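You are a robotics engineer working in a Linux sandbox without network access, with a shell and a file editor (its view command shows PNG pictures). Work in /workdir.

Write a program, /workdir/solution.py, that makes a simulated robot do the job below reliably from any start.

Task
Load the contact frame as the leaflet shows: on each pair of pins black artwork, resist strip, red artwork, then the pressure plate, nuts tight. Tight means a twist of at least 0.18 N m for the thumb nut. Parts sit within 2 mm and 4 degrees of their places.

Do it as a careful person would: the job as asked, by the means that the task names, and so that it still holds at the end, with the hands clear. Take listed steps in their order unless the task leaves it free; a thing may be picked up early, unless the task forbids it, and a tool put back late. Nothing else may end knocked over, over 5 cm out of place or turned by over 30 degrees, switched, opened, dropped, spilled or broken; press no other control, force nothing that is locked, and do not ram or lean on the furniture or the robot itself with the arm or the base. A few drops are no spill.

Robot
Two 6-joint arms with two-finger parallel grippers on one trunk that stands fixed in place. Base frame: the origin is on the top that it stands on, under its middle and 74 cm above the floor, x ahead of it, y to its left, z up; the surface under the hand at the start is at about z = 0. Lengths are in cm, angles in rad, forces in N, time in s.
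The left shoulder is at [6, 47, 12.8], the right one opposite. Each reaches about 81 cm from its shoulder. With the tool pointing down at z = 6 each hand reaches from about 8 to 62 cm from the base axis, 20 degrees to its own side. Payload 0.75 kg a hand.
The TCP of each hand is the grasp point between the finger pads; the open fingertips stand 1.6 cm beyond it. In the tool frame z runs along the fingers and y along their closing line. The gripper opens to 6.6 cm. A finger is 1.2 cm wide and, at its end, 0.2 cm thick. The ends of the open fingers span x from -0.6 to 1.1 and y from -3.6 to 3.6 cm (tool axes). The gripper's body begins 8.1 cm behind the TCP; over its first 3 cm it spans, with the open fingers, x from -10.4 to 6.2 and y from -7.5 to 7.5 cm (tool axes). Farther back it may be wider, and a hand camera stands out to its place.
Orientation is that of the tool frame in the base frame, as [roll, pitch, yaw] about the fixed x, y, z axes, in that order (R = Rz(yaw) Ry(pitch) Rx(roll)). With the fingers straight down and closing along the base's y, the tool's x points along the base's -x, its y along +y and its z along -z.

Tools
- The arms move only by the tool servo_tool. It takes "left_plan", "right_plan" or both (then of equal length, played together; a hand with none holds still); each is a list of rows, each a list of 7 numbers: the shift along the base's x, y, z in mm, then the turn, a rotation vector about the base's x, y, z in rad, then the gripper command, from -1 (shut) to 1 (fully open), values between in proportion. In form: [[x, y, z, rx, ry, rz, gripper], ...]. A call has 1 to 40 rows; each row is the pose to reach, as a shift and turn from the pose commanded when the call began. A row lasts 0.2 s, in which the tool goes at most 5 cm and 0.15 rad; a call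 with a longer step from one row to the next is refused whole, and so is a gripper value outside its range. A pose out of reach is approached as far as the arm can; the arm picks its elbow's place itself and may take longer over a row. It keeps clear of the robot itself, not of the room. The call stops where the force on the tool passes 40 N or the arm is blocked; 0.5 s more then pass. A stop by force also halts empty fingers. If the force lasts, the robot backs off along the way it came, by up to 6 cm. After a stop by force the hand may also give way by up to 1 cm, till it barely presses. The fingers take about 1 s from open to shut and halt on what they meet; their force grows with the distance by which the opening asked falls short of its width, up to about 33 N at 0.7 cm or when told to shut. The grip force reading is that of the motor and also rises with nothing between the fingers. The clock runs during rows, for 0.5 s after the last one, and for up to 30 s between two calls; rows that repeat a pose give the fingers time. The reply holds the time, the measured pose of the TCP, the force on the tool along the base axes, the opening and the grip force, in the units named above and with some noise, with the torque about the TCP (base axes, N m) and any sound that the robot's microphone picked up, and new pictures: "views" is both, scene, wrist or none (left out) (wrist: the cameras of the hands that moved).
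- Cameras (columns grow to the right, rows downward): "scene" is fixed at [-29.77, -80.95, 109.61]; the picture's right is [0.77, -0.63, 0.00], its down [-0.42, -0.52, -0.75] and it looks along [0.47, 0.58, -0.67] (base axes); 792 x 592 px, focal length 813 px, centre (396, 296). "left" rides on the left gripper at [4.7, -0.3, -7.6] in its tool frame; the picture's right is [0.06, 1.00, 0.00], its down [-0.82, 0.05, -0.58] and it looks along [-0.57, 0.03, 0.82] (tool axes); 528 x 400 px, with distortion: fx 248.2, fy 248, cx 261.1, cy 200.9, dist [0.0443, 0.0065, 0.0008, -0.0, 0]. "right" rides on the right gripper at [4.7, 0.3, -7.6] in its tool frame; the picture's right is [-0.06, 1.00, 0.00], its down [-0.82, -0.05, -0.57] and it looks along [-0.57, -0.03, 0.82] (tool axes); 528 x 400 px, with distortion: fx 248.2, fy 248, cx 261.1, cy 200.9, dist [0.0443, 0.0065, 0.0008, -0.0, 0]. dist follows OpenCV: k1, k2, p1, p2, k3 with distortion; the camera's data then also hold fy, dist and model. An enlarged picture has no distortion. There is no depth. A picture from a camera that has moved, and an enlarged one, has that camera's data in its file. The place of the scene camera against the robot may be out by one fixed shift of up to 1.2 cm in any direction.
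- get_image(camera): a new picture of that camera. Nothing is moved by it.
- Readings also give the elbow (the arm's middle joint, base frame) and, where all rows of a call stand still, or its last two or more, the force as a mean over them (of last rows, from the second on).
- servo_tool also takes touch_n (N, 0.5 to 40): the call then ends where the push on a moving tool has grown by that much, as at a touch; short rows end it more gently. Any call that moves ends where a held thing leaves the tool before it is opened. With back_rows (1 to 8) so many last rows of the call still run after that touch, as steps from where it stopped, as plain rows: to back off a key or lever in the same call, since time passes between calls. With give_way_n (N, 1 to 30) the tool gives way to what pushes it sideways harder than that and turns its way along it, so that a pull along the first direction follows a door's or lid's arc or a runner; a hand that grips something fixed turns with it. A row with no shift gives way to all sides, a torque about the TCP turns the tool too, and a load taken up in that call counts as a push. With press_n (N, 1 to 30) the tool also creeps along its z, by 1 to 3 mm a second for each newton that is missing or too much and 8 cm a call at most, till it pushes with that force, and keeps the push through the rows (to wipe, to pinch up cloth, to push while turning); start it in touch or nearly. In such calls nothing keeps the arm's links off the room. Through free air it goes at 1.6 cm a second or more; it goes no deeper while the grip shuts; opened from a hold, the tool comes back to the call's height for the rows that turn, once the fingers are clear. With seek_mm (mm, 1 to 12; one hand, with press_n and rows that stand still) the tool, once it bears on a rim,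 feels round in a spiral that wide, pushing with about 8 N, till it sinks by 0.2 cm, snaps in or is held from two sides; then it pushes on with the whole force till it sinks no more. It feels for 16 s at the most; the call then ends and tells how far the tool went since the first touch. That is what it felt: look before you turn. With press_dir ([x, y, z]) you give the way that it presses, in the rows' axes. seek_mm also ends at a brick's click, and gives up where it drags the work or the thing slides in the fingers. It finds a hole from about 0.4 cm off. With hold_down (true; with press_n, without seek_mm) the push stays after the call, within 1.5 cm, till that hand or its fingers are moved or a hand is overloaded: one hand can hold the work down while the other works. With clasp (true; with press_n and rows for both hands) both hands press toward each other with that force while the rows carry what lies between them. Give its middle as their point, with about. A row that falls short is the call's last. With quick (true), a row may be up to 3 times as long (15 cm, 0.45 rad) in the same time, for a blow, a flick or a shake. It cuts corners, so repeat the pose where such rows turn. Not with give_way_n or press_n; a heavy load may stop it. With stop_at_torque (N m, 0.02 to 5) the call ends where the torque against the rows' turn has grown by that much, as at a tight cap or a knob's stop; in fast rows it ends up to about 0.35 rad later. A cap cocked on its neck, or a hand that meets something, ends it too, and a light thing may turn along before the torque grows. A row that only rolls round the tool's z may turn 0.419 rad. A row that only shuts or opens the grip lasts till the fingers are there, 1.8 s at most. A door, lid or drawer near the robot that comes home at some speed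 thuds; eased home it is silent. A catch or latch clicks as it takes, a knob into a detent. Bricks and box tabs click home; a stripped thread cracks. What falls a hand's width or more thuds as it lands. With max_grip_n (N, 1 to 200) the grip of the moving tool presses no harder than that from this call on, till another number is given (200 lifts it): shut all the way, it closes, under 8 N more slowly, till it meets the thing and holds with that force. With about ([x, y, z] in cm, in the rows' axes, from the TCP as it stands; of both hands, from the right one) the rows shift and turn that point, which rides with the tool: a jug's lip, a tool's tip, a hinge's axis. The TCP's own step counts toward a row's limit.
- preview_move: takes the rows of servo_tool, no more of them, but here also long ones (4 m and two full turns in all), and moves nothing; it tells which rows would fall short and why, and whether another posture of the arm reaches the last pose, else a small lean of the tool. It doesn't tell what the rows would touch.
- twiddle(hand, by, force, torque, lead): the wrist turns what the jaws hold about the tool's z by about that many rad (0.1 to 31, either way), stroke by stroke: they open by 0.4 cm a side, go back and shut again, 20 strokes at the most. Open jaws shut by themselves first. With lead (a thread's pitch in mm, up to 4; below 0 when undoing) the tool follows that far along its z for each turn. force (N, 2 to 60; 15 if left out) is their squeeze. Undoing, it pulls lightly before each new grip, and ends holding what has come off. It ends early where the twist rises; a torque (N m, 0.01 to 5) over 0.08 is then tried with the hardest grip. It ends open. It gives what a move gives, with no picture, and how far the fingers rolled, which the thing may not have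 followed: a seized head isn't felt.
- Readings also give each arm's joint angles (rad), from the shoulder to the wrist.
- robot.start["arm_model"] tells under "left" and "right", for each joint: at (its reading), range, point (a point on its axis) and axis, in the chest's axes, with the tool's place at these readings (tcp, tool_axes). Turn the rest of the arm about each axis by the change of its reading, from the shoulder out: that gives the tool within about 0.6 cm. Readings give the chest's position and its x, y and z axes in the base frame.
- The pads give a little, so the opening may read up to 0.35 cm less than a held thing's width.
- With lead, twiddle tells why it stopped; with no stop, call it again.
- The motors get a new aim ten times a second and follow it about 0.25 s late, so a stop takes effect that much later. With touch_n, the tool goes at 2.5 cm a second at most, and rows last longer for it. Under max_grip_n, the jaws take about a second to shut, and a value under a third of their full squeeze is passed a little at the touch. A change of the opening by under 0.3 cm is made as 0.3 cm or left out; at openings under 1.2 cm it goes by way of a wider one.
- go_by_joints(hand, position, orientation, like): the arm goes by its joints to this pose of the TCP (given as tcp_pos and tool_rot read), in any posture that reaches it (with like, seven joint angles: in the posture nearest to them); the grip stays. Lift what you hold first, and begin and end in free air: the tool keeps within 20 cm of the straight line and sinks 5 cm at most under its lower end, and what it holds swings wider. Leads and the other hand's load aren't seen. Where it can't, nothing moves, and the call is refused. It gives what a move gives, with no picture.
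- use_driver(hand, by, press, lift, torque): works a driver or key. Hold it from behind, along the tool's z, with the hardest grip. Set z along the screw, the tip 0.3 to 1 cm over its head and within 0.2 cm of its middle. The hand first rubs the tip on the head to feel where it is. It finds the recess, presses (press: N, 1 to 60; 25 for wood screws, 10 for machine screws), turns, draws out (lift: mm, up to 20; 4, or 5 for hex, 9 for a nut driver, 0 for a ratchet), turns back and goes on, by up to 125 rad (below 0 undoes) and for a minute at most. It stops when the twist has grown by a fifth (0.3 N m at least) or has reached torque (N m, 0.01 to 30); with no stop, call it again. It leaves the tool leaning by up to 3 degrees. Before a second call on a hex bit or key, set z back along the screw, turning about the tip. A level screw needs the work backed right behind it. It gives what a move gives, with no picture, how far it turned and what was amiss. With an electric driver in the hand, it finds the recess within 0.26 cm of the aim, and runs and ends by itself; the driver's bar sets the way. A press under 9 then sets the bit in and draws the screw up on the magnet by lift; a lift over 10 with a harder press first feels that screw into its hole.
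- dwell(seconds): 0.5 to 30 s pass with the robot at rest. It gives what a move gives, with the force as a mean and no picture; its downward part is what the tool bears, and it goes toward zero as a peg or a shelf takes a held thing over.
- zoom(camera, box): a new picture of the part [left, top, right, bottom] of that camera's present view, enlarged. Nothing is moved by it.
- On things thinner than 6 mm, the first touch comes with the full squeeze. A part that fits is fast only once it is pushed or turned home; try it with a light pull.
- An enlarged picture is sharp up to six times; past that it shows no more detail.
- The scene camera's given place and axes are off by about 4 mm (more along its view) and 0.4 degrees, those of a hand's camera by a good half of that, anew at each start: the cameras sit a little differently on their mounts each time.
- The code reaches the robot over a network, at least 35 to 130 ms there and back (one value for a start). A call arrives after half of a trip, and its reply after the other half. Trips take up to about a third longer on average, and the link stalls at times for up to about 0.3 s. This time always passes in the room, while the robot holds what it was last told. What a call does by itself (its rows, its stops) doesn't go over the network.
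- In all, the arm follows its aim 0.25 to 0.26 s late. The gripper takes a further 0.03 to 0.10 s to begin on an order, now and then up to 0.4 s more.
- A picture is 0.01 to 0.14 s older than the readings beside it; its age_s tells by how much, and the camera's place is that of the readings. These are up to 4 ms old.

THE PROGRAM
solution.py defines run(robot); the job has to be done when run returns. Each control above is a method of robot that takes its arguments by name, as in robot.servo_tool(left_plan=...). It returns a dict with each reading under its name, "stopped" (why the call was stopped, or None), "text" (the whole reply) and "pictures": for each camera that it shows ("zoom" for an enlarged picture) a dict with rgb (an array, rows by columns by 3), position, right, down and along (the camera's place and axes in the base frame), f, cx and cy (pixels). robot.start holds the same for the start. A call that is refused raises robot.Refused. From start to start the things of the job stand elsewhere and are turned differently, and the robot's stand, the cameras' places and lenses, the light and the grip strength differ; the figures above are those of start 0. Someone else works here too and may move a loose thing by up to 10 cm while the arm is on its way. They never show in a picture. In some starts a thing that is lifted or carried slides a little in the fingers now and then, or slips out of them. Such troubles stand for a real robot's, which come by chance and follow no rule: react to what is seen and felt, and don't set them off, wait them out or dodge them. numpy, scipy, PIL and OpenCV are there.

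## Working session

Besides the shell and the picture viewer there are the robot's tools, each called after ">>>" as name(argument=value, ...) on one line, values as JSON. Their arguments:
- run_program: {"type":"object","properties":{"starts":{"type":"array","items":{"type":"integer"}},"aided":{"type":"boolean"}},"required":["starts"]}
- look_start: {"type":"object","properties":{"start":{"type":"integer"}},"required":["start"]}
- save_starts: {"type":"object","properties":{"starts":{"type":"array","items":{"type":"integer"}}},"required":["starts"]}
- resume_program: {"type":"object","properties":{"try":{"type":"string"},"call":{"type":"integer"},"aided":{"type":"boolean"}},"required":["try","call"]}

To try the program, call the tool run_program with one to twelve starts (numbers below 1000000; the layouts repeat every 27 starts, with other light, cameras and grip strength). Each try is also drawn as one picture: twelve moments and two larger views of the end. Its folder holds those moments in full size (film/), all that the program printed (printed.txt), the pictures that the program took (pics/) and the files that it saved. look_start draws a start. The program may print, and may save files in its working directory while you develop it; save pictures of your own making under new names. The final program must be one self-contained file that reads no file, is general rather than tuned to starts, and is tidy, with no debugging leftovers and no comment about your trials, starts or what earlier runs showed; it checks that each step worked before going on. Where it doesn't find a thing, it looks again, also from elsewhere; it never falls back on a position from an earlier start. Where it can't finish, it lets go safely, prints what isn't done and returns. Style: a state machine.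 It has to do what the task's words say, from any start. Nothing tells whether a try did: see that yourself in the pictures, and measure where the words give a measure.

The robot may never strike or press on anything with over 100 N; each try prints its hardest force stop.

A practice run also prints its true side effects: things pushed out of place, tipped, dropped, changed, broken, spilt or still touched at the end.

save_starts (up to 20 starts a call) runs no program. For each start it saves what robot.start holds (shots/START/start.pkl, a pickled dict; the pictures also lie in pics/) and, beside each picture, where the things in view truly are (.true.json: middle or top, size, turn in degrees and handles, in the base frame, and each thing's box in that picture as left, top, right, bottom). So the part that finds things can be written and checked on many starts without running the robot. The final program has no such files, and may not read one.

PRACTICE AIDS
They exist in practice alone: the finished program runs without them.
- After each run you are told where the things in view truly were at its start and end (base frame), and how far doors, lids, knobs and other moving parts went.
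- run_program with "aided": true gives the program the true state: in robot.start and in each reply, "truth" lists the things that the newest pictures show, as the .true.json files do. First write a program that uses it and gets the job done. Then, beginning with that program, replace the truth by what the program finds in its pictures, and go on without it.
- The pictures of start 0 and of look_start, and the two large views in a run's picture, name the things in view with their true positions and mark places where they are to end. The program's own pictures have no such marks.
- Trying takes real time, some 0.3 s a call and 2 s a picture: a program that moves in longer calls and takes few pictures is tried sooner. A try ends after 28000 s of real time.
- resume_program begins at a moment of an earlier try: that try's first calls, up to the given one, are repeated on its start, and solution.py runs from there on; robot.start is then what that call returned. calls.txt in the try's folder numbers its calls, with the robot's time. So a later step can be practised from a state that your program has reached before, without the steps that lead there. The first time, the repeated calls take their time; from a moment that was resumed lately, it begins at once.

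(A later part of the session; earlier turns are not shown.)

>>> run_program(starts=[163,109,170,171,172,173,174,175,176,177,178,179], aided=true)

```text
start 163: the program ran to its end; ended at 1104 s after 858 calls; force stops 0; side effects: none; picture: runs/089_start163/film.png
truly, at the start (base frame, cm): register pin middle [23.0, 50.1, 2.1], turned 76.0 degrees; register pin middle [22.0, 46.2, 2.1], turned 76.0 degrees; register pin middle [21.1, 42.3, 2.1], turned 76.0 degrees; register pin middle [20.1, 38.4, 2.1], turned 76.0 degrees; bottom artwork middle [32.6, 41.4, 1.6], turned 0.0 degrees; resist strip middle [48.6, 41.5, 1.5], turned 0.0 degrees; top artwork middle [40.6, 41.4, 1.6], turned 0.0 degrees; bottom artwork middle [38.1, -4.8, 1.6], turned -8.0 degrees; resist strip middle [30.2, -3.6, 1.5], turned -8.0 degrees; top artwork middle [46.0, -6.0, 1.6], turned -8.0 degrees; pressure plate middle [46.1, 19.2, 1.7], turned -90.0 degrees; thumb nut middle [34.1, -15.4, 0.8], turned -124.0 degrees; thumb nut middle [16.7, -3.8, 0.8], turned 78.0 degrees; leaflet middle [59.9, -51.0, 13.3], turned -90.0 degrees; spacer sleeve middle [42.5, -33.0, 1.6], turned 90.0 degrees; spacer sleeve middle [36.5, -33.0, 1.6], turned 90.0 degrees
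truly, at the end (base frame, cm): register pin middle [36.6, 24.0, 2.9], turned 34.0 degrees; register pin middle [36.6, 14.0, 2.9], turned 34.0 degrees; register pin middle [25.4, 14.0, 2.9], turned 34.0 degrees; register pin middle [25.4, 24.0, 2.9], turned 56.0 degrees; bottom artwork middle [31.0, 24.1, 2.5], turned -90.0 degrees; resist strip middle [31.0, 24.1, 2.8], turned -90.0 degrees; top artwork middle [30.9, 24.1, 3.0], turned 90.0 degrees; bottom artwork middle [31.0, 14.0, 2.6], turned -90.0 degrees; resist strip middle [31.1, 14.0, 2.8], turned -90.0 degrees; top artwork middle [31.1, 14.0, 3.0], turned -90.0 degrees; pressure plate middle [30.9, 19.1, 4.9], turned 90.0 degrees; thumb nut middle [31.0, 29.0, 4.8], turned -169.0 degrees; thumb nut middle [31.0, 9.0, 4.8], turned 5.0 degrees; artwork rest middle [40.6, 41.4, 0.7], turned -90.0 degrees; register pin holder middle [21.5, 44.2, 0.7], turned -103.0 degrees; spacer sleeve middle [30.5, -33.0, 1.6], turned 90.0 degrees
The contact frame is loaded and its nuts are tight.
cpu 66 [np.float64(0.4), np.float64(0.33)]

start 109: the program ran to its end; ended at 1103 s after 904 calls; force stops 0; side effects: none; picture: runs/089_start109/film.png
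truly, at the start (base frame, cm): register pin middle [23.0, 50.1, 2.1], turned 76.0 degrees; register pin middle [22.0, 46.2, 2.1], turned 76.0 degrees; register pin middle [21.1, 42.3, 2.1], turned 76.0 degrees; register pin middle [20.1, 38.4, 2.1], turned 76.0 degrees; bottom artwork middle [32.6, 41.4, 1.6], turned 0.0 degrees; resist strip middle [48.6, 41.5, 1.5], turned 0.0 degrees; top artwork middle [40.6, 41.4, 1.6], turned 0.0 degrees; bottom artwork middle [38.1, -4.8, 1.6], turned -8.0 degrees; resist strip middle [30.2, -3.6, 1.5], turned -8.0 degrees; top artwork middle [46.0, -6.0, 1.6], turned -8.0 degrees; pressure plate middle [46.1, 19.2, 1.7], turned -90.0 degrees; thumb nut middle [34.1, -15.4, 0.8], turned -124.0 degrees; thumb nut middle [16.7, -3.8, 0.8], turned 78.0 degrees; leaflet middle [59.9, -51.0, 13.3], turned -90.0 degrees; spacer sleeve middle [42.5, -33.0, 1.6], turned 90.0 degrees; spacer sleeve middle [36.5, -33.0, 1.6], turned 90.0 degrees
truly, at the end (base frame, cm): register pin middle [36.6, 24.0, 2.9], turned 34.0 degrees; register pin middle [36.6, 14.0, 2.9], turned 34.0 degrees; register pin middle [25.4, 14.0, 2.9], turned 34.0 degrees; register pin middle [25.4, 24.0, 2.9], turned 56.0 degrees; bottom artwork middle [31.0, 24.1, 2.5], turned -90.0 degrees; resist strip middle [31.0, 24.1, 2.8], turned -90.0 degrees; top artwork middle [30.9, 24.0, 3.0], turned 90.0 degrees; bottom artwork middle [31.0, 14.0, 2.6], turned -90.0 degrees; resist strip middle [31.1, 13.9, 2.8], turned -90.0 degrees; top artwork middle [31.1, 14.0, 3.0], turned -91.0 degrees; pressure plate middle [31.0, 19.0, 4.9], turned 90.0 degrees; thumb nut middle [31.0, 29.0, 4.8], turned 158.0 degrees; thumb nut middle [31.0, 9.0, 4.8], turned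 52.0 degrees; artwork rest middle [40.6, 41.4, 0.7], turned -90.0 degrees; register pin holder middle [21.5, 44.2, 0.7], turned -104.0 degrees; spacer sleeve middle [30.5, -33.0, 1.6], turned 90.0 degrees
The contact frame is loaded and its nuts are tight.
cpu 64 [np.float64(0.26), np.float64(0.42)]

start 170: the program ran to its end; ended at 1295 s after 979 calls; force stops 0; side effects: none; picture: runs/089_start170/film.png
truly, at the start (base frame, cm): register pin middle [18.6, 39.1, 2.1], turned 58.0 degrees; register pin middle [16.5, 35.7, 2.1], turned 58.0 degrees; register pin middle [14.4, 32.3, 2.1], turned 58.0 degrees; register pin middle [12.3, 28.9, 2.1], turned 58.0 degrees; bottom artwork middle [41.8, 41.5, 1.6], turned -1.0 degrees; resist strip middle [57.8, 41.3, 1.5], turned -1.0 degrees; top artwork middle [49.8, 41.4, 1.6], turned -1.0 degrees; bottom artwork middle [40.5, -4.5, 1.6], turned 0.0 degrees; resist strip middle [32.5, -4.5, 1.5], turned 0.0 degrees; top artwork middle [48.5, -4.5, 1.6], turned 0.0 degrees; pressure plate middle [48.1, 20.4, 1.7], turned -89.0 degrees; thumb nut middle [14.7, 11.4, 0.8], turned -53.0 degrees; thumb nut middle [40.5, -14.8, 0.8], turned -136.0 degrees; leaflet middle [59.9, -51.0, 13.3], turned -90.0 degrees; spacer sleeve middle [42.5, -33.0, 1.6], turned 90.0 degrees; spacer sleeve middle [36.5, -33.0, 1.6], turned 90.0 degrees
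truly, at the end (base frame, cm): register pin middle [25.4, 14.0, 2.9], turned 33.0 degrees; register pin middle [36.6, 14.0, 2.9], turned 34.0 degrees; register pin middle [25.4, 24.0, 2.9], turned 56.0 degrees; register pin middle [36.6, 24.0, 2.9], turned 56.0 degrees; bottom artwork middle [31.0, 24.0, 2.5], turned 90.0 degrees; resist strip middle [31.0, 24.0, 2.8], turned -90.0 degrees; top artwork middle [31.0, 23.9, 3.0], turned 90.0 degrees; resist strip middle [31.0, 14.0, 2.8], turned -90.0 degrees; top artwork middle [30.9, 13.9, 3.0], turned -90.0 degrees; pressure plate middle [31.0, 19.0, 4.9], turned 90.0 degrees; thumb nut middle [31.0, 9.0, 4.8], turned -44.0 degrees; thumb nut middle [31.0, 29.0, 4.8], turned 101.0 degrees; spacer sleeve middle [30.5, -33.0, 1.6], turned 90.0 degrees; spacer sleeve middle [36.5, -33.0, 1.6], turned 90.0 degrees; spacer sleeve middle [24.5, -33.0, 1.6], turned 90.0 degrees; bellows cup middle [30.5, -27.5, 2.0], turned -90.0 degrees
PLACE: the left hand stopped: stopped in row 14 (left hand): the held thing left the tool; the commanded pose is now the measured one
CHECK: the resist strip is not in its place
PLACE: the contact frame is not seen at [31.7 19.4  0. ]
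The contact frame is loaded and its nuts are tight.
cpu 68 [np.float64(0.33), np.float64(0.34)]

start 171: the program ran to its end; ended at 1208 s after 933 calls; force stops 0; side effects: none; picture: runs/089_start171/film.png
truly, at the start (base frame, cm): register pin middle [25.0, 50.9, 2.1], turned 77.0 degrees; register pin middle [24.1, 47.0, 2.1], turned 77.0 degrees; register pin middle [23.2, 43.1, 2.1], turned 77.0 degrees; register pin middle [22.3, 39.2, 2.1], turned 77.0 degrees; bottom artwork middle [34.3, 44.6, 1.6], turned 5.0 degrees; resist strip middle [50.3, 45.9, 1.5], turned 5.0 degrees; top artwork middle [42.3, 45.2, 1.6], turned 5.0 degrees; bottom artwork middle [45.5, -7.5, 1.6], turned -10.0 degrees; resist strip middle [37.7, -6.1, 1.5], turned -10.0 degrees; top artwork middle [53.4, -8.9, 1.6], turned -10.0 degrees; pressure plate middle [47.8, 19.6, 1.7], turned -90.0 degrees; thumb nut middle [13.8, 15.2, 0.8], turned 44.0 degrees; thumb nut middle [24.5, -0.1, 0.8], turned -151.0 degrees; leaflet middle [59.9, -51.0, 13.3], turned -90.0 degrees; spacer sleeve middle [42.5, -33.0, 1.6], turned 90.0 degrees; spacer sleeve middle [36.5, -33.0, 1.6], turned 90.0 degrees
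truly, at the end (base frame, cm): register pin middle [36.6, 24.0, 2.9], turned 34.0 degrees; register pin middle [36.6, 14.0, 2.9], turned 34.0 degrees; register pin middle [25.4, 14.0, 2.9], turned 34.0 degrees; register pin middle [25.4, 24.0, 2.9], turned 56.0 degrees; bottom artwork middle [31.0, 24.0, 2.5], turned 90.0 degrees; resist strip middle [31.1, 23.9, 2.8], turned -90.0 degrees; top artwork middle [31.0, 24.0, 3.0], turned -90.0 degrees; resist strip middle [30.9, 14.1, 2.8], turned -90.0 degrees; top artwork middle [31.0, 14.1, 3.0], turned 90.0 degrees; pressure plate middle [30.9, 19.1, 4.9], turned 90.0 degrees; thumb nut middle [31.0, 29.0, 4.8], turned -23.0 degrees; thumb nut middle [31.0, 9.0, 4.8], turned -120.0 degrees; register pin holder middle [23.5, 45.1, 0.7], turned -103.0 degrees; artwork rest middle [42.3, 45.2, 0.7], turned -85.0 degrees; spacer sleeve middle [30.5, -33.0, 1.6], turned 90.0 degrees; spacer sleeve middle [36.5, -33.0, 1.6], turned 90.0 degrees
The contact frame is loaded and its nuts are tight.
cpu 73 [np.float64(0.27), np.float64(0.39)]

start 172: the program ran to its end; ended at 1098 s after 866 calls; force stops 0; side effects: none; picture: runs/089_start172/film.png
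truly, at the start (base frame, cm): register pin middle [17.9, 40.8, 2.1], turned 76.0 degrees; register pin middle [16.9, 37.0, 2.1], turned 76.0 degrees; register pin middle [16.0, 33.1, 2.1], turned 76.0 degrees; register pin middle [15.0, 29.2, 2.1], turned 76.0 degrees; bottom artwork middle [32.2, 42.5, 1.6], turned 6.0 degrees; resist strip middle [48.1, 44.1, 1.5], turned 6.0 degrees; top artwork middle [40.2, 43.3, 1.6], turned 6.0 degrees; bottom artwork middle [38.3, -4.4, 1.6], turned -10.0 degrees; resist strip middle [30.4, -2.9, 1.5], turned -10.0 degrees; top artwork middle [46.2, -5.8, 1.6], turned -10.0 degrees; pressure plate middle [46.5, 19.7, 1.7], turned -96.0 degrees; thumb nut middle [10.0, 16.2, 0.8], turned -85.0 degrees; thumb nut middle [19.5, -12.2, 0.8], turned -151.0 degrees; artwork rest middle [38.3, -4.4, 0.7], turned -100.0 degrees; contact frame base middle [31.0, 19.0, 2.7], turned -90.0 degrees; register pin holder middle [16.4, 35.0, 0.7], turned -104.0 degrees
truly, at the end (base frame, cm): register pin middle [25.4, 14.0, 2.9], turned 44.0 degrees; register pin middle [36.6, 14.0, 2.9], turned 79.0 degrees; register pin middle [25.4, 24.0, 2.9], turned 93.0 degrees; register pin middle [36.6, 24.0, 2.9], turned 104.0 degrees; bottom artwork middle [31.0, 24.1, 2.5], turned -90.0 degrees; resist strip middle [31.0, 24.0, 2.8], turned 90.0 degrees; top artwork middle [31.0, 24.0, 3.0], turned -90.0 degrees; resist strip middle [31.0, 14.0, 2.8], turned -90.0 degrees; top artwork middle [31.0, 14.0, 3.0], turned -90.0 degrees; pressure plate middle [30.9, 19.0, 4.9], turned 90.0 degrees; thumb nut middle [31.0, 9.0, 4.8], turned -150.0 degrees; thumb nut middle [31.0, 29.0, 4.8], turned 55.0 degrees; artwork rest middle [40.2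, 43.3, 0.7], turned -84.0 degrees; spacer sleeve middle [30.5, -33.0, 1.6], turned 90.0 degrees; spacer sleeve middle [36.5, -33.0, 1.6], turned 90.0 degrees; spacer sleeve middle [24.5, -33.0, 1.6], turned 90.0 degrees
The contact frame is loaded and its nuts are tight.
cpu 61 [np.float64(0.33), np.float64(0.31)]

start 173: the program ran to its end; ended at 1125 s after 907 calls; force stops 0; side effects: none; picture: runs/089_start173/film.png
truly, at the start (base frame, cm): register pin middle [23.2, 46.8, 2.1], turned 70.0 degrees; register pin middle [21.8, 43.1, 2.1], turned 70.0 degrees; register pin middle [20.5, 39.3, 2.1], turned 70.0 degrees; register pin middle [19.1, 35.5, 2.1], turned 70.0 degrees; bottom artwork middle [31.9, 42.0, 1.6], turned -5.0 degrees; resist strip middle [47.9, 40.6, 1.5], turned -5.0 degrees; top artwork middle [39.9, 41.3, 1.6], turned -5.0 degrees; bottom artwork middle [35.1, -3.2, 1.6], turned -9.0 degrees; resist strip middle [27.2, -1.9, 1.5], turned -9.0 degrees; top artwork middle [42.9, -4.5, 1.6], turned -9.0 degrees; pressure plate middle [46.7, 18.3, 1.7], turned -93.0 degrees; thumb nut middle [25.9, -13.4, 0.8], turned 24.0 degrees; thumb nut middle [15.8, 9.2, 0.8], turned 46.0 degrees; leaflet middle [59.9, -51.0, 13.3], turned -90.0 degrees; spacer sleeve middle [42.5, -33.0, 1.6], turned 90.0 degrees; spacer sleeve middle [36.5, -33.0, 1.6], turned 90.0 degrees
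truly, at the end (base frame, cm): register pin middle [25.4, 23.9, 2.9], turned 34.0 degrees; register pin middle [25.4, 13.9, 2.9], turned 34.0 degrees; register pin middle [36.6, 14.0, 2.9], turned 56.0 degrees; register pin middle [36.6, 24.0, 2.9], turned 76.0 degrees; bottom artwork middle [31.0, 23.9, 2.5], turned -90.0 degrees; resist strip middle [31.0, 24.0, 2.8], turned 90.0 degrees; top artwork middle [31.0, 23.9, 3.0], turned 90.0 degrees; resist strip middle [31.1, 13.9, 2.8], turned -90.0 degrees; top artwork middle [31.1, 13.9, 3.0], turned -90.0 degrees; pressure plate middle [31.0, 18.9, 4.9], turned 90.0 degrees; thumb nut middle [31.0, 29.0, 4.8], turned -152.0 degrees; thumb nut middle [31.0, 9.0, 4.8], turned 43.0 degrees; artwork rest middle [39.9, 41.3, 0.7], turned -95.0 degrees; register pin holder middle [21.1, 41.3, 0.7], turned -109.0 degrees; spacer sleeve middle [30.5, -33.0, 1.6], turned 90.0 degrees; spacer sleeve middle [36.5, -33.0, 1.6], turned 90.0 degrees
The contact frame is loaded and its nuts are tight.
cpu 62 [np.float64(0.38), np.float64(0.44)]

start 174: the program ran to its end; ended at 1340 s after 1069 calls; force stops 0; side effects: none; picture: runs/089_start174/film.png
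truly, at the start (base frame, cm): register pin middle [20.6, 48.9, 2.1], turned 80.0 degrees; register pin middle [19.9, 44.9, 2.1], turned 80.0 degrees; register pin middle [19.2, 41.0, 2.1], turned 80.0 degrees; register pin middle [18.5, 37.0, 2.1], turned 80.0 degrees; bottom artwork middle [32.3, 42.4, 1.6], turned 3.0 degrees; resist strip middle [48.3, 43.1, 1.5], turned 3.0 degrees; top artwork middle [40.3, 42.8, 1.6], turned 3.0 degrees; bottom artwork middle [40.3, -2.3, 1.6], turned 3.0 degrees; resist strip middle [32.3, -2.8, 1.5], turned 3.0 degrees; top artwork middle [48.3, -1.8, 1.6], turned 3.0 degrees; pressure plate middle [48.3, 21.4, 1.7], turned -89.0 degrees; thumb nut middle [18.5, -15.0, 0.8], turned -88.0 degrees; thumb nut middle [26.1, -14.1, 0.8], turned -47.0 degrees; leaflet middle [59.9, -51.0, 13.3], turned -90.0 degrees; spacer sleeve middle [42.5, -33.0, 1.6], turned 90.0 degrees; spacer sleeve middle [36.5, -33.0, 1.6], turned 90.0 degrees
truly, at the end (base frame, cm): register pin middle [36.6, 14.0, 2.9], turned 34.0 degrees; register pin middle [25.4, 14.0, 2.9], turned 34.0 degrees; register pin middle [25.4, 24.0, 2.9], turned 57.0 degrees; register pin middle [36.6, 24.0, 2.9], turned 144.0 degrees; bottom artwork middle [31.0, 24.0, 2.5], turned -90.0 degrees; resist strip middle [31.0, 24.0, 2.8], turned 90.0 degrees; top artwork middle [31.1, 24.0, 3.0], turned -90.0 degrees; bottom artwork middle [31.0, 14.1, 2.6], turned -90.0 degrees; resist strip middle [31.1, 14.1, 2.8], turned -90.0 degrees; top artwork middle [31.0, 14.0, 3.0], turned -90.0 degrees; pressure plate middle [30.9, 19.0, 4.9], turned 90.0 degrees; thumb nut middle [31.0, 29.0, 4.8], turned 83.0 degrees; thumb nut middle [31.0, 9.0, 4.8], turned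 152.0 degrees; artwork rest middle [40.3, 42.8, 0.7], turned -87.0 degrees; register pin holder middle [20.6, 42.2, 0.7], turned -93.0 degrees; spacer sleeve middle [30.5, -33.0, 1.6], turned 90.0 degrees
PICK: the register pin is not seen at [18.9 41.7  0.4]
The contact frame is loaded and its nuts are tight.
cpu 97 [np.float64(0.36), np.float64(0.28)]

start 175: the program ran to its end; ended at 1143 s after 886 calls; force stops 0; side effects: none; picture: runs/089_start175/film.png
truly, at the start (base frame, cm): register pin middle [21.2, 49.2, 2.1], turned 101.0 degrees; register pin middle [22.0, 45.3, 2.1], turned 101.0 degrees; register pin middle [22.7, 41.4, 2.1], turned 101.0 degrees; register pin middle [23.5, 37.4, 2.1], turned 101.0 degrees; bottom artwork middle [31.4, 43.4, 1.6], turned 3.0 degrees; resist strip middle [47.3, 44.2, 1.5], turned 3.0 degrees; top artwork middle [39.3, 43.8, 1.6], turned 3.0 degrees; bottom artwork middle [37.2, -2.2, 1.6], turned 4.0 degrees; resist strip middle [29.3, -2.7, 1.5], turned 4.0 degrees; top artwork middle [45.2, -1.6, 1.6], turned 4.0 degrees; pressure plate middle [46.6, 19.5, 1.7], turned -82.0 degrees; thumb nut middle [9.8, 10.0, 0.8], turned 17.0 degrees; thumb nut middle [26.7, -13.5, 0.8], turned -138.0 degrees; leaflet middle [59.9, -51.0, 13.3], turned -90.0 degrees; spacer sleeve middle [42.5, -33.0, 1.6], turned 90.0 degrees; spacer sleeve middle [36.5, -33.0, 1.6], turned 90.0 degrees
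truly, at the end (base frame, cm): register pin middle [25.4, 14.0, 2.9], turned 34.0 degrees; register pin middle [36.6, 14.0, 2.9], turned 57.0 degrees; register pin middle [25.4, 24.0, 2.9], turned 136.0 degrees; register pin middle [36.6, 24.0, 2.9], turned 135.0 degrees; bottom artwork middle [31.0, 24.0, 2.5], turned 90.0 degrees; resist strip middle [31.0, 24.0, 2.8], turned 90.0 degrees; top artwork middle [31.1, 24.0, 3.0], turned 90.0 degrees; resist strip middle [31.1, 13.9, 2.8], turned -90.0 degrees; top artwork middle [31.1, 14.0, 3.0], turned -90.0 degrees; pressure plate middle [31.0, 18.9, 4.9], turned 90.0 degrees; thumb nut middle [31.0, 9.0, 4.8], turned -29.0 degrees; thumb nut middle [31.0, 29.0, 4.8], turned 18.0 degrees; artwork rest middle [39.3, 43.8, 0.7], turned -87.0 degrees; register pin holder middle [22.2, 43.3, 0.7], turned -79.0 degrees; spacer sleeve middle [30.5, -33.0, 1.6], turned 90.0 degrees; spacer sleeve middle [36.5, -33.0, 1.6], turned 90.0 degrees
The contact frame is loaded and its nuts are tight.
cpu 65 [np.float64(0.31), np.float64(0.33)]

start 176: the program ran to its end; ended at 1218 s after 957 calls; force stops 0; side effects: none; picture: runs/089_start176/film.png
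truly, at the start (base frame, cm): register pin middle [19.3, 42.5, 2.1], turned 61.0 degrees; register pin middle [17.4, 39.0, 2.1], turned 61.0 degrees; register pin middle [15.5, 35.5, 2.1], turned 61.0 degrees; register pin middle [13.5, 32.0, 2.1], turned 61.0 degrees; bottom artwork middle [31.8, 40.9, 1.6], turned 3.0 degrees; resist strip middle [47.8, 41.8, 1.5], turned 3.0 degrees; top artwork middle [39.8, 41.4, 1.6], turned 3.0 degrees; bottom artwork middle [36.3, -3.6, 1.6], turned 3.0 degrees; resist strip middle [28.3, -4.1, 1.5], turned 3.0 degrees; top artwork middle [44.3, -3.2, 1.6], turned 3.0 degrees; pressure plate middle [46.3, 19.6, 1.7], turned -89.0 degrees; thumb nut middle [6.6, 10.9, 0.8], turned 31.0 degrees; thumb nut middle [25.4, -14.4, 0.8], turned 97.0 degrees; leaflet middle [59.9, -51.0, 13.3], turned -90.0 degrees; spacer sleeve middle [42.5, -33.0, 1.6], turned 90.0 degrees; spacer sleeve middle [36.5, -33.0, 1.6], turned 90.0 degrees
truly, at the end (base frame, cm): register pin middle [36.6, 13.9, 2.9], turned 34.0 degrees; register pin middle [25.4, 14.0, 2.9], turned 34.0 degrees; register pin middle [25.4, 24.0, 2.9], turned 56.0 degrees; register pin middle [36.6, 24.0, 2.9], turned 96.0 degrees; bottom artwork middle [31.1, 23.9, 2.5], turned -90.0 degrees; resist strip middle [31.0, 23.9, 2.8], turned 90.0 degrees; top artwork middle [31.0, 24.0, 3.0], turned 90.0 degrees; bottom artwork middle [31.0, 14.0, 2.6], turned -90.0 degrees; resist strip middle [31.0, 14.0, 2.8], turned -90.0 degrees; top artwork middle [30.9, 14.0, 3.0], turned -90.0 degrees; pressure plate middle [31.0, 18.9, 4.9], turned 90.0 degrees; thumb nut middle [31.0, 29.0, 4.8], turned -110.0 degrees; thumb nut middle [31.0, 9.0, 4.8], turned -43.0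 degrees; artwork rest middle [39.8, 41.4, 0.7], turned -87.0 degrees; spacer sleeve middle [30.5, -33.0, 1.6], turned 90.0 degrees; spacer sleeve middle [36.5, -33.0, 1.6], turned 90.0 degrees
PICK: the thumb nut is not seen at [ 25.  -14.2   0. ]
The contact frame is loaded and its nuts are tight.
cpu 69 [np.float64(0.3), np.float64(0.3)]

start 177: the program ran to its end; ended at 1686 s after 1088 calls; force stops 0; side effects: none; picture: runs/089_start177/film.png
truly, at the start (base frame, cm): register pin middle [19.9, 49.7, 2.1], turned 107.0 degrees; register pin middle [21.0, 45.9, 2.1], turned 107.0 degrees; register pin middle [22.2, 42.0, 2.1], turned 107.0 degrees; register pin middle [23.3, 38.2, 2.1], turned 107.0 degrees; bottom artwork middle [33.5, 41.9, 1.6], turned 0.0 degrees; resist strip middle [49.5, 41.9, 1.5], turned 0.0 degrees; top artwork middle [41.5, 41.9, 1.6], turned 0.0 degrees; bottom artwork middle [32.9, -4.3, 1.6], turned -14.0 degrees; resist strip middle [25.1, -2.4, 1.5], turned -14.0 degrees; top artwork middle [40.7, -6.2, 1.6], turned -14.0 degrees; pressure plate middle [46.6, 16.0, 1.7], turned -89.0 degrees; thumb nut middle [13.3, 33.2, 0.8], turned 27.0 degrees; thumb nut middle [22.1, -15.1, 0.8], turned -92.0 degrees; artwork rest middle [32.9, -4.3, 0.7], turned -104.0 degrees; register pin holder middle [21.6, 43.9, 0.7], turned -73.0 degrees; artwork rest middle [41.5, 41.9, 0.7], turned -90.0 degrees
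truly, at the end (base frame, cm): register pin middle [25.4, 14.0, 2.9], turned 34.0 degrees; register pin middle [36.6, 14.0, 2.9], turned 56.0 degrees; register pin middle [25.4, 24.1, 2.9], turned 79.0 degrees; register pin middle [36.6, 24.0, 2.9], turned 146.0 degrees; bottom artwork middle [31.0, 24.0, 2.5], turned -90.0 degrees; resist strip middle [31.0, 24.0, 2.8], turned -90.0 degrees; top artwork middle [31.0, 24.0, 3.0], turned 90.0 degrees; bottom artwork middle [31.0, 13.9, 2.6], turned -90.0 degrees; resist strip middle [31.0, 13.9, 2.8], turned 90.0 degrees; top artwork middle [30.9, 14.0, 3.0], turned -90.0 degrees; pressure plate middle [31.0, 19.0, 4.9], turned 90.0 degrees; thumb nut middle [31.0, 29.0, 4.8], turned -36.0 degrees; thumb nut middle [30.9, 9.0, 4.8], turned -173.0 degrees; register pin holder middle [21.5, 44.1, 0.7], turned -73.0 degrees; artwork rest middle [41.1, 41.2, 0.7], turned -91.0 degrees; spacer sleeve middle [30.5, -33.0, 1.6], turned 90.0 degrees
PLACE: the left hand stopped: stopped in row 9 (left hand): the held thing left the tool; the commanded pose is now the measured one
PICK: the left hand is held off [42.1 35.7  2.4]
PICK: the left hand is held off [40.8 36.6  2.4]
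PICK: the left hand stopped: stopped in row 1 (left hand): the held thing left the tool; the commanded pose is now the measured one
The contact frame is loaded and its nuts are tight.
cpu 204 [np.float64(0.39), np.float64(0.28)]

start 178: the program ran to its end; ended at 1213 s after 987 calls; force stops 0; side effects: none; picture: runs/089_start178/film.png
truly, at the start (base frame, cm): register pin middle [18.7, 42.7, 2.1], turned 81.0 degrees; register pin middle [18.0, 38.7, 2.1], turned 81.0 degrees; register pin middle [17.4, 34.8, 2.1], turned 81.0 degrees; register pin middle [16.8, 30.8, 2.1], turned 81.0 degrees; bottom artwork middle [33.0, 44.2, 1.6], turned -6.0 degrees; resist strip middle [48.9, 42.4, 1.5], turned -6.0 degrees; top artwork middle [40.9, 43.3, 1.6], turned -6.0 degrees; bottom artwork middle [41.3, -7.0, 1.6], turned -1.0 degrees; resist strip middle [33.3, -6.8, 1.5], turned -1.0 degrees; top artwork middle [49.3, -7.1, 1.6], turned -1.0 degrees; pressure plate middle [48.0, 21.1, 1.7], turned -90.0 degrees; thumb nut middle [24.4, 1.1, 0.8], turned 32.0 degrees; thumb nut middle [16.5, -12.2, 0.8], turned 104.0 degrees; leaflet middle [59.9, -51.0, 13.3], turned -90.0 degrees; spacer sleeve middle [42.5, -33.0, 1.6], turned 90.0 degrees; spacer sleeve middle [36.5, -33.0, 1.6], turned 90.0 degrees
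truly, at the end (base frame, cm): register pin middle [25.4, 14.0, 2.9], turned 37.0 degrees; register pin middle [25.4, 24.0, 2.9], turned 93.0 degrees; register pin middle [36.6, 24.0, 2.9], turned 137.0 degrees; bottom artwork middle [31.0, 24.0, 2.5], turned -90.0 degrees; resist strip middle [31.0, 24.0, 2.8], turned -90.0 degrees; top artwork middle [31.1, 24.0, 3.0], turned -90.0 degrees; resist strip middle [31.0, 14.0, 2.8], turned -90.0 degrees; top artwork middle [31.0, 14.0, 3.0], turned 90.0 degrees; pressure plate middle [31.0, 18.9, 4.9], turned 90.0 degrees; thumb nut middle [31.0, 9.0, 4.8], turned 28.0 degrees; thumb nut middle [31.0, 29.0, 4.8], turned -45.0 degrees; artwork rest middle [40.9, 43.3, 0.7], turned -96.0 degrees; spacer sleeve middle [30.5, -33.0, 1.6], turned 90.0 degrees; spacer sleeve middle [36.5, -33.0, 1.6], turned 90.0 degrees; spacer sleeve middle [24.5, -33.0, 1.6], turned 90.0 degrees; register pin holder middle [17.4, 36.7, 0.7], turned -98.0 degrees
PICK: the left hand is held off [41.9 -7.7  2.3]
The contact frame is loaded and its nuts are tight.
cpu 69 [np.float64(0.39), np.float64(0.28)]

start 179: the program ran to its end; ended at 1085 s after 845 calls; force stops 0; side effects: none; picture: runs/089_start179/film.png
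truly, at the start (base frame, cm): register pin middle [24.2, 49.0, 2.1], turned 77.0 degrees; register pin middle [23.3, 45.1, 2.1], turned 77.0 degrees; register pin middle [22.4, 41.2, 2.1], turned 77.0 degrees; register pin middle [21.6, 37.3, 2.1], turned 77.0 degrees; bottom artwork middle [31.5, 44.2, 1.6], turned 2.0 degrees; resist strip middle [47.5, 44.7, 1.5], turned 2.0 degrees; top artwork middle [39.5, 44.4, 1.6], turned 2.0 degrees; bottom artwork middle [36.7, -4.7, 1.6], turned -8.0 degrees; resist strip middle [28.8, -3.5, 1.5], turned -8.0 degrees; top artwork middle [44.6, -5.8, 1.6], turned -8.0 degrees; pressure plate middle [45.2, 16.8, 1.7], turned -91.0 degrees; thumb nut middle [19.2, -12.4, 0.8], turned 170.0 degrees; thumb nut middle [25.2, -15.5, 0.8], turned 158.0 degrees; leaflet middle [59.9, -51.0, 13.3], turned -90.0 degrees; spacer sleeve middle [42.5, -33.0, 1.6], turned 90.0 degrees; spacer sleeve middle [36.5, -33.0, 1.6], turned 90.0 degrees
truly, at the end (base frame, cm): register pin middle [25.4, 24.0, 2.9], turned 11.0 degrees; register pin middle [25.4, 14.0, 2.9], turned 11.0 degrees; register pin middle [36.6, 14.0, 2.9], turned 56.0 degrees; register pin middle [36.6, 24.0, 2.9], turned 79.0 degrees; bottom artwork middle [31.0, 24.0, 2.5], turned 90.0 degrees; resist strip middle [31.0, 24.0, 2.8], turned 90.0 degrees; top artwork middle [31.0, 24.1, 3.0], turned -90.0 degrees; bottom artwork middle [31.1, 14.1, 2.6], turned -90.0 degrees; resist strip middle [31.1, 14.1, 2.8], turned -90.0 degrees; top artwork middle [31.0, 14.1, 3.0], turned -90.0 degrees; pressure plate middle [31.0, 19.0, 4.9], turned 90.0 degrees; thumb nut middle [31.0, 9.0, 4.8], turned 136.0 degrees; thumb nut middle [31.0, 29.0, 4.8], turned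 -83.0 degrees; artwork rest middle [39.5, 44.4, 0.7], turned -88.0 degrees; register pin holder middle [22.9, 43.1, 0.7], turned -102.0 degrees; spacer sleeve middle [30.5, -33.0, 1.6], turned 90.0 degrees
The contact frame is loaded and its nuts are tight.
cpu 66 [np.float64(0.31), np.float64(0.27)]
```

```bash
cd /workdir; wc -l src/*.py solution.py; ls -d runs/089* | head -20
```

```text
    81 src/10_geom.py
   287 src/20_edges.py
   125 src/30_shapes.py
   109 src/33_kinds.py
   142 src/35_search.py
   421 src/40_arm.py
   138 src/50_bench.py
   427 src/60_hand.py
   300 src/70_job.py
  2174 solution.py
  4204 total
runs/089_start109
runs/089_start163
runs/089_start170
runs/089_start171
runs/089_start172
runs/089_start173
runs/089_start174
runs/089_start175
runs/089_start176
runs/089_start177
runs/089_start178
runs/089_start179
```

```bash
cd /workdir; cat src/70_job.py
```

```text
# ---------------------------------------------------------------------------
# The job, as a state machine
# ---------------------------------------------------------------------------


class State(Enum):
    START = auto()
    FIND_FRAME = auto()
    CALIBRATE = auto()
    SURVEY = auto()
    NEXT_STEP = auto()
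    FIND_PART = auto()
    PICK = auto()
    DRAW_HOLDER = auto()
    SLIDE_OUT = auto()
    PASS_ON = auto()
    PLACE = auto()
    CHECK = auto()
    SCREW = auto()
    INSPECT = auto()
    RECOVER = auto()
    GIVE_UP = auto()
    LEAVE = auto()
    DONE = auto()


class Job:
    TROUBLES_PER_STEP = 10
    SLIDES_PER_STEP = 3     # how often a strip may be slid out of a tight spot
    AWKWARD = 3.5           # the cost above which a grasp is left to the other hand

    def __init__(self, robot):
        self.robot, self.bench = robot, Bench()
        self.main, self.helper = (Hand(robot, side, self.bench) for side in ("left", "right"))
        self.hand = self.main           # the hand that is at work; the other one is parked
        self.seat = None                # the seat that is being filled
        self.part = None                # the loose part that is meant for it
        self.last_seen = None           # where a part that has gone missing was
        self.frame_known = False
        self.draws_left = 2             # how often the pin holder may still be drawn out by 2 cm
        self.slides_left = self.SLIDES_PER_STEP
        first, second = self.bench.seats[-2:]
        # A nut tightened alone would tip the plate, so the first is only run down before the second is tight.
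        self.screwing = [(first, 0.07)] + [(seat, None) for seat in (second, first, second, first, second)]
        self.trouble, self.troubles = None, 0
        self.faults = []

    def run(self):
        state = State.START
        while state is not State.DONE:
            try:
                state = getattr(self, state.name.lower())()
            except Exception as trouble:    # whatever it was, the hand has to get clear of the work
                print(f"{state.name}: {trouble}")
                self.trouble, self.troubles = trouble, self.troubles + 1
                state = {State.GIVE_UP: State.LEAVE, State.LEAVE: State.DONE}.get(state, State.RECOVER)
                if state is State.RECOVER and self.troubles > self.TROUBLES_PER_STEP:
                    state = State.GIVE_UP
        self.report()

    # ----- helpers

    def use(self, hand):
        if hand is not self.hand:
            self.hand.park()
            self.hand = hand
        return hand

    def from_shoulder(self, thing):
        return norm((thing.at - self.main.chain.shoulder)[:2])

    def from_seat(self, thing):
        return norm((thing.at - self.bench.seated(self.seat).at)[:2])

    def scene_view(self):
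        view = View(self.robot.get_image(camera="scene")["pictures"]["scene"])
        return view, view.read_pose

    def take_stock(self, view, camera, doubt=0.0):
        """Notes whatever a view shows of the things that are lacking."""
        bench = self.bench
        overhead = Overhead(view, camera, bench.frame.at, 40, askew=self.troubles > 0)
        if self.troubles and not doubt:     # a trouble may have shifted the frame
            for fit in overhead.find(bench.frame)[:1]:
                found = at_rest(FRAME, camera, fit)
                if norm(pose_gap(bench.frame.T, found) * (1, 1, 0, 0, 0, 10)) > 0.5:
                    bench.frame.T = found
        finds = [thing for kind in bench.lacking() for thing in overhead.things(kind, bench.needed(kind))]
        for thing in finds:
            thing.spread += doubt
        bench.note_finds(finds)

    def search(self, kinds, near, looks):
        """Looks over the bench, from near a place outward, till none of these kinds is lacking."""
        for k, sight in enumerate(self.use(self.main).lookouts(near, self.bench.frame.at, looks)):
            self.take_stock(*sight)
            if k % 6 == 5:
                self.take_stock(*self.scene_view(), doubt=1.0)
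            if not set(kinds) & set(self.bench.lacking()):
                break

    # ----- states

    def start(self):
        self.helper.park()
        self.main.park()
        return State.FIND_FRAME

    def find_frame(self):
        frame, middle = self.bench.frame, np.array([32.0, 0.0, 0.0])
        near = frame.at if self.main.calibrated else middle + (0, 15, 0)
        views = self.use(self.main).lookouts(near, middle, 3)
        for view, camera in views if self.main.calibrated else chain([self.scene_view()], views):
            fits = Overhead(view, camera, middle, 42).find(frame, shown=0.3 if self.hand.load else 0.5)
            if fits:
                frame.T = at_rest(FRAME, camera, fits[0])
                self.frame_known = True
                return State.NEXT_STEP if self.main.calibrated else State.CALIBRATE
        raise Trouble("the contact frame is nowhere to be seen")

    def calibrate(self):
        self.main.calibrate(self.bench.frame, 10, leans=(-25, -8, 10, 28))
        return State.SURVEY

    def survey(self):
        """Looks for everything once, beginning with the far side, where the leaflet stands in the hand's way."""
        middle = self.bench.frame.at
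        for view in self.main.views_of(middle + (20, 0, 0), 32, (15, 30), headings=[np.pi]):
            self.take_stock(view, self.main.camera)
        self.search(self.bench.lacking(), middle, 1)
        return State.NEXT_STEP

    def next_step(self):
        self.main.variety = self.helper.variety = 0.4 * max(self.troubles - 1, 0)
        if self.hand.load:
            return State.PLACE if self.hand is self.main else State.PASS_ON
        self.seat = next((seat for seat in self.bench.seats if not seat.filled), None)
        if self.seat:
            return State.FIND_PART
        return State.SCREW if self.screwing else State.INSPECT

    def find_part(self):
        kind = self.seat.kind
        if self.last_seen is not None or not self.bench.loose(kind):
            self.search([kind], self.bench.frame.at if self.last_seen is None else self.last_seen, 3)
            self.last_seen = None
            if self.seat.tried and kind in self.bench.lacking(np.inf):
                return State.CHECK
        if not self.bench.loose(kind):
            raise Trouble(f"no {kind.name} is to be seen")
        self.part = min(self.bench.loose(kind), key=self.from_shoulder if kind is PIN else self.from_seat)
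        return State.PICK

    def pick(self):
        """The main hand takes the part; where that is awkward or impossible, the helper does."""
        part, hand = self.part, self.use(self.main)
        grasp = hand.first_allowed(hand.grasps(part))
        cramped = part.kind is PIN and self.from_shoulder(part) < 16 and (grasp is None or self.troubles)
        if cramped and self.draws_left and len(self.bench.loose(PIN)) > 1:
            return State.DRAW_HOLDER
        awkward = grasp is None or grasp.cost > self.AWKWARD
        by_frame = norm(part.at - self.bench.frame.at) < 17
        if part.kind in STRIPS and by_frame and self.slides_left and (awkward or self.troubles > 3):
            return State.SLIDE_OUT
        if awkward:
            other = next(iter(self.helper.grasps(part)), None)
            if other and (grasp is None or other.cost + 1 < grasp.cost):
                hand = self.use(self.helper)
                if not hand.calibrated:
                    hand.calibrate(part, 7, leans=(-8, 10, 28))
                grasp = hand.first_allowed(hand.grasps(part))
        if grasp is None:
            raise Trouble(f"the {part.kind.name} at {part.at.round(1)} cannot be reached")
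        self.use(hand).pick(part, grasp.meaning)
        self.part = None
        return State.NEXT_STEP

    def draw_holder(self):
        """Draws the holder away from the arm's own base by another pin, to make room round the one that is wanted."""
        hand, bench = self.main, self.bench
        way = 2 * unit((self.part.at - hand.chain.shoulder) * (1, 1, 0))
        self.draws_left -= 1
        for pin in sorted(bench.loose(PIN), key=lambda pin: norm(pin.at - self.part.at))[1:]:
            grasp = hand.first_allowed(hand.grasps(pin))
            if grasp:
                hand.drag(pin, grasp.meaning, way)
                break
        bench.doubt(self.part)
        self.last_seen, self.part, self.troubles = self.part.at * (1, 1, 0), None, 0
        return State.NEXT_STEP

    def slide_out(self):
        """Slides a strip that has fallen on or against the frame till one end of it stands free."""
        part, hand = self.part, self.main
        self.bench.doubt(part)
        self.slides_left -= 1

        def room_at_end(length):
            end = [(share * length, y, 0.5) for share, y in product((1.4, 1.8), (-3.5, 0, 3.5))]
            return self.bench.gaps(apply(part.T, end)).min()

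        length = max((-8, 8), key=room_at_end)
        hand.slide(part, length)
        self.last_seen, self.part, self.troubles = apply(part.T, (length, 0, 0)) * (1, 1, 0), None, 1
        return State.NEXT_STEP

    def pass_on(self):
        """The helper lays its load where the main hand can take it with ease."""
        kind = self.helper.load.kind
        for T in self.bench.free_places(kind, self.helper.tool[:3, 3]):
            choice = self.helper.best_turn(T, 0.5)
            if choice and choice.cost < self.AWKWARD and any(
                    grasp.cost < self.AWKWARD - 1 for grasp in self.main.grasps(Thing(kind, T))):
                self.helper.set_down(T @ choice.meaning)
                self.troubles += 1
                return State.NEXT_STEP
        raise Trouble(f"there is no place to pass the {kind.name} on")

    def place(self):
        self.main.insert(self.seat)
        return State.CHECK

    def check(self):
        """Looks whether the part has come to sit in its place; in doubt, also from other sides."""
        seat, hand = self.seat, self.main
        place = self.bench.seated(seat).at
        rest = seat.let_go if seat.kind is NUT else 0.0
        seat.tried = True
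        if not any(hand.sees_seated(seat, rest, view) for view in chain([hand.see()], hand.views_of_seat(seat))):
            self.last_seen = place if self.last_seen is None else self.last_seen
            raise Trouble(f"the {seat.kind.name} is not in its place")
        seat.filled, self.last_seen, self.troubles, self.slides_left = True, None, 0, self.SLIDES_PER_STEP
        return State.NEXT_STEP

    def screw(self):
        """Works on the nuts in turn, till both are amply tight and the one tried last has hardly moved."""
        self.main.sight_frame()
        stroke = self.main.screw(*self.screwing[0])
        tight = all(seat.twist > AMPLE_TWIST for seat in self.bench.seats[-2:])
        self.screwing = [] if tight and stroke < 1.0 and len(self.screwing) <= 3 else self.screwing[1:]
        self.troubles = 0
        return State.NEXT_STEP

    def inspect(self):
        """A last look at the plate and at both nuts on it."""
        hand = self.main
        hand.sight_frame()
        for seat in self.bench.seats[-3:]:
            if not any(hand.sees_seated(seat, 0.0, view) for view in hand.views_of_seat(seat)):
                self.faults.append(f"the {seat.kind.name} is not seen seated at the end")
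        return State.LEAVE

    def recover(self):
        """Gets the hand clear, and drops every belief that the trouble has put in doubt."""
        hand, trouble, at_seat = self.hand, self.trouble, False
        hand.call("dwell", seconds=1.0)
        if hand.load and not hand.holds(hand.load.kind):
            self.last_seen, hand.load = (hand.tool @ hand.load.T)[:3, 3] * (1, 1, 0), None
            at_seat = hand is self.main and norm((self.bench.seated(self.seat).at - self.last_seen)[:2]) < 2
        if not hand.load and hand.grip == -1:
            hand.set_fingers(min(hand.opening + 1.5, FULL_OPENING))
        if apply(hand.tool, FINGERTIP)[2] < TRAVEL_HEIGHT - 3:
            hand.go(hand.lifted(hand.tool, 3), touching=True)
        if self.part:
            self.last_seen = self.part.at * (1, 1, 0)
            self.bench.doubt(self.part)
            self.part = None
        if isinstance(trouble, NotSeen) and trouble.thing is self.bench.frame:
            self.frame_known = False
        if not self.frame_known:
            return State.FIND_FRAME
        if not self.main.calibrated:
            return State.CALIBRATE
        return State.CHECK if at_seat else State.NEXT_STEP

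    def give_up(self):
        hand = self.hand
        if hand.load:
            for T in self.bench.free_places(hand.load.kind, hand.tool[:3, 3]):
                choice = hand.best_turn(T, 0.5)
                if choice:
                    hand.set_down(T @ choice.meaning)
                    break
        return State.LEAVE

    def leave(self):
        self.hand.park()
        return State.DONE

    def report(self):
        seats = self.bench.seats
        left = [f"a {seat.kind.name} is not in its place" for seat in seats if not seat.filled]
        left += [f"a thumb nut was felt to hold only {seat.twist:.2f} N m"
                 for seat in seats[-2:] if seat.filled and seat.twist < TIGHT_TWIST]
        left = list(dict.fromkeys(left + self.faults))
        print("Not done: " + "; ".join(left) + "." if left else "The contact frame is loaded and its nuts are tight.")


def run(robot):
    Job(robot).run()
```

```bash
cd /workdir; for s in 170 177 178; do echo "== $s"; grep -E "TROUBLE|UNFORESEEN|STATE|state" runs/089_start$s/log.txt | grep -v preview | grep -E -B1 -A4 "TROUBLE|UNFORESEEN" | cut -c1-170 | head -70; done
```

```text
== 170
[323] TROUBLE the left hand stopped: stopped in row 14 (left hand): the held thing left the tool; the commanded pose is now the measured one
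[339] TROUBLE the resist strip is not in its place
[601] TROUBLE the contact frame is not seen at [31.7 19.4  0. ]
== 177
[341] TROUBLE the left hand stopped: stopped in row 9 (left hand): the held thing left the tool; the commanded pose is now the measured one
[357] TROUBLE the left hand is held off [42.1 35.7  2.4]
[374] TROUBLE the left hand is held off [40.8 36.6  2.4]
[582] TROUBLE the left hand stopped: stopped in row 1 (left hand): the held thing left the tool; the commanded pose is now the measured one
== 178
[241] TROUBLE the left hand is held off [41.9 -7.7  2.3]
```

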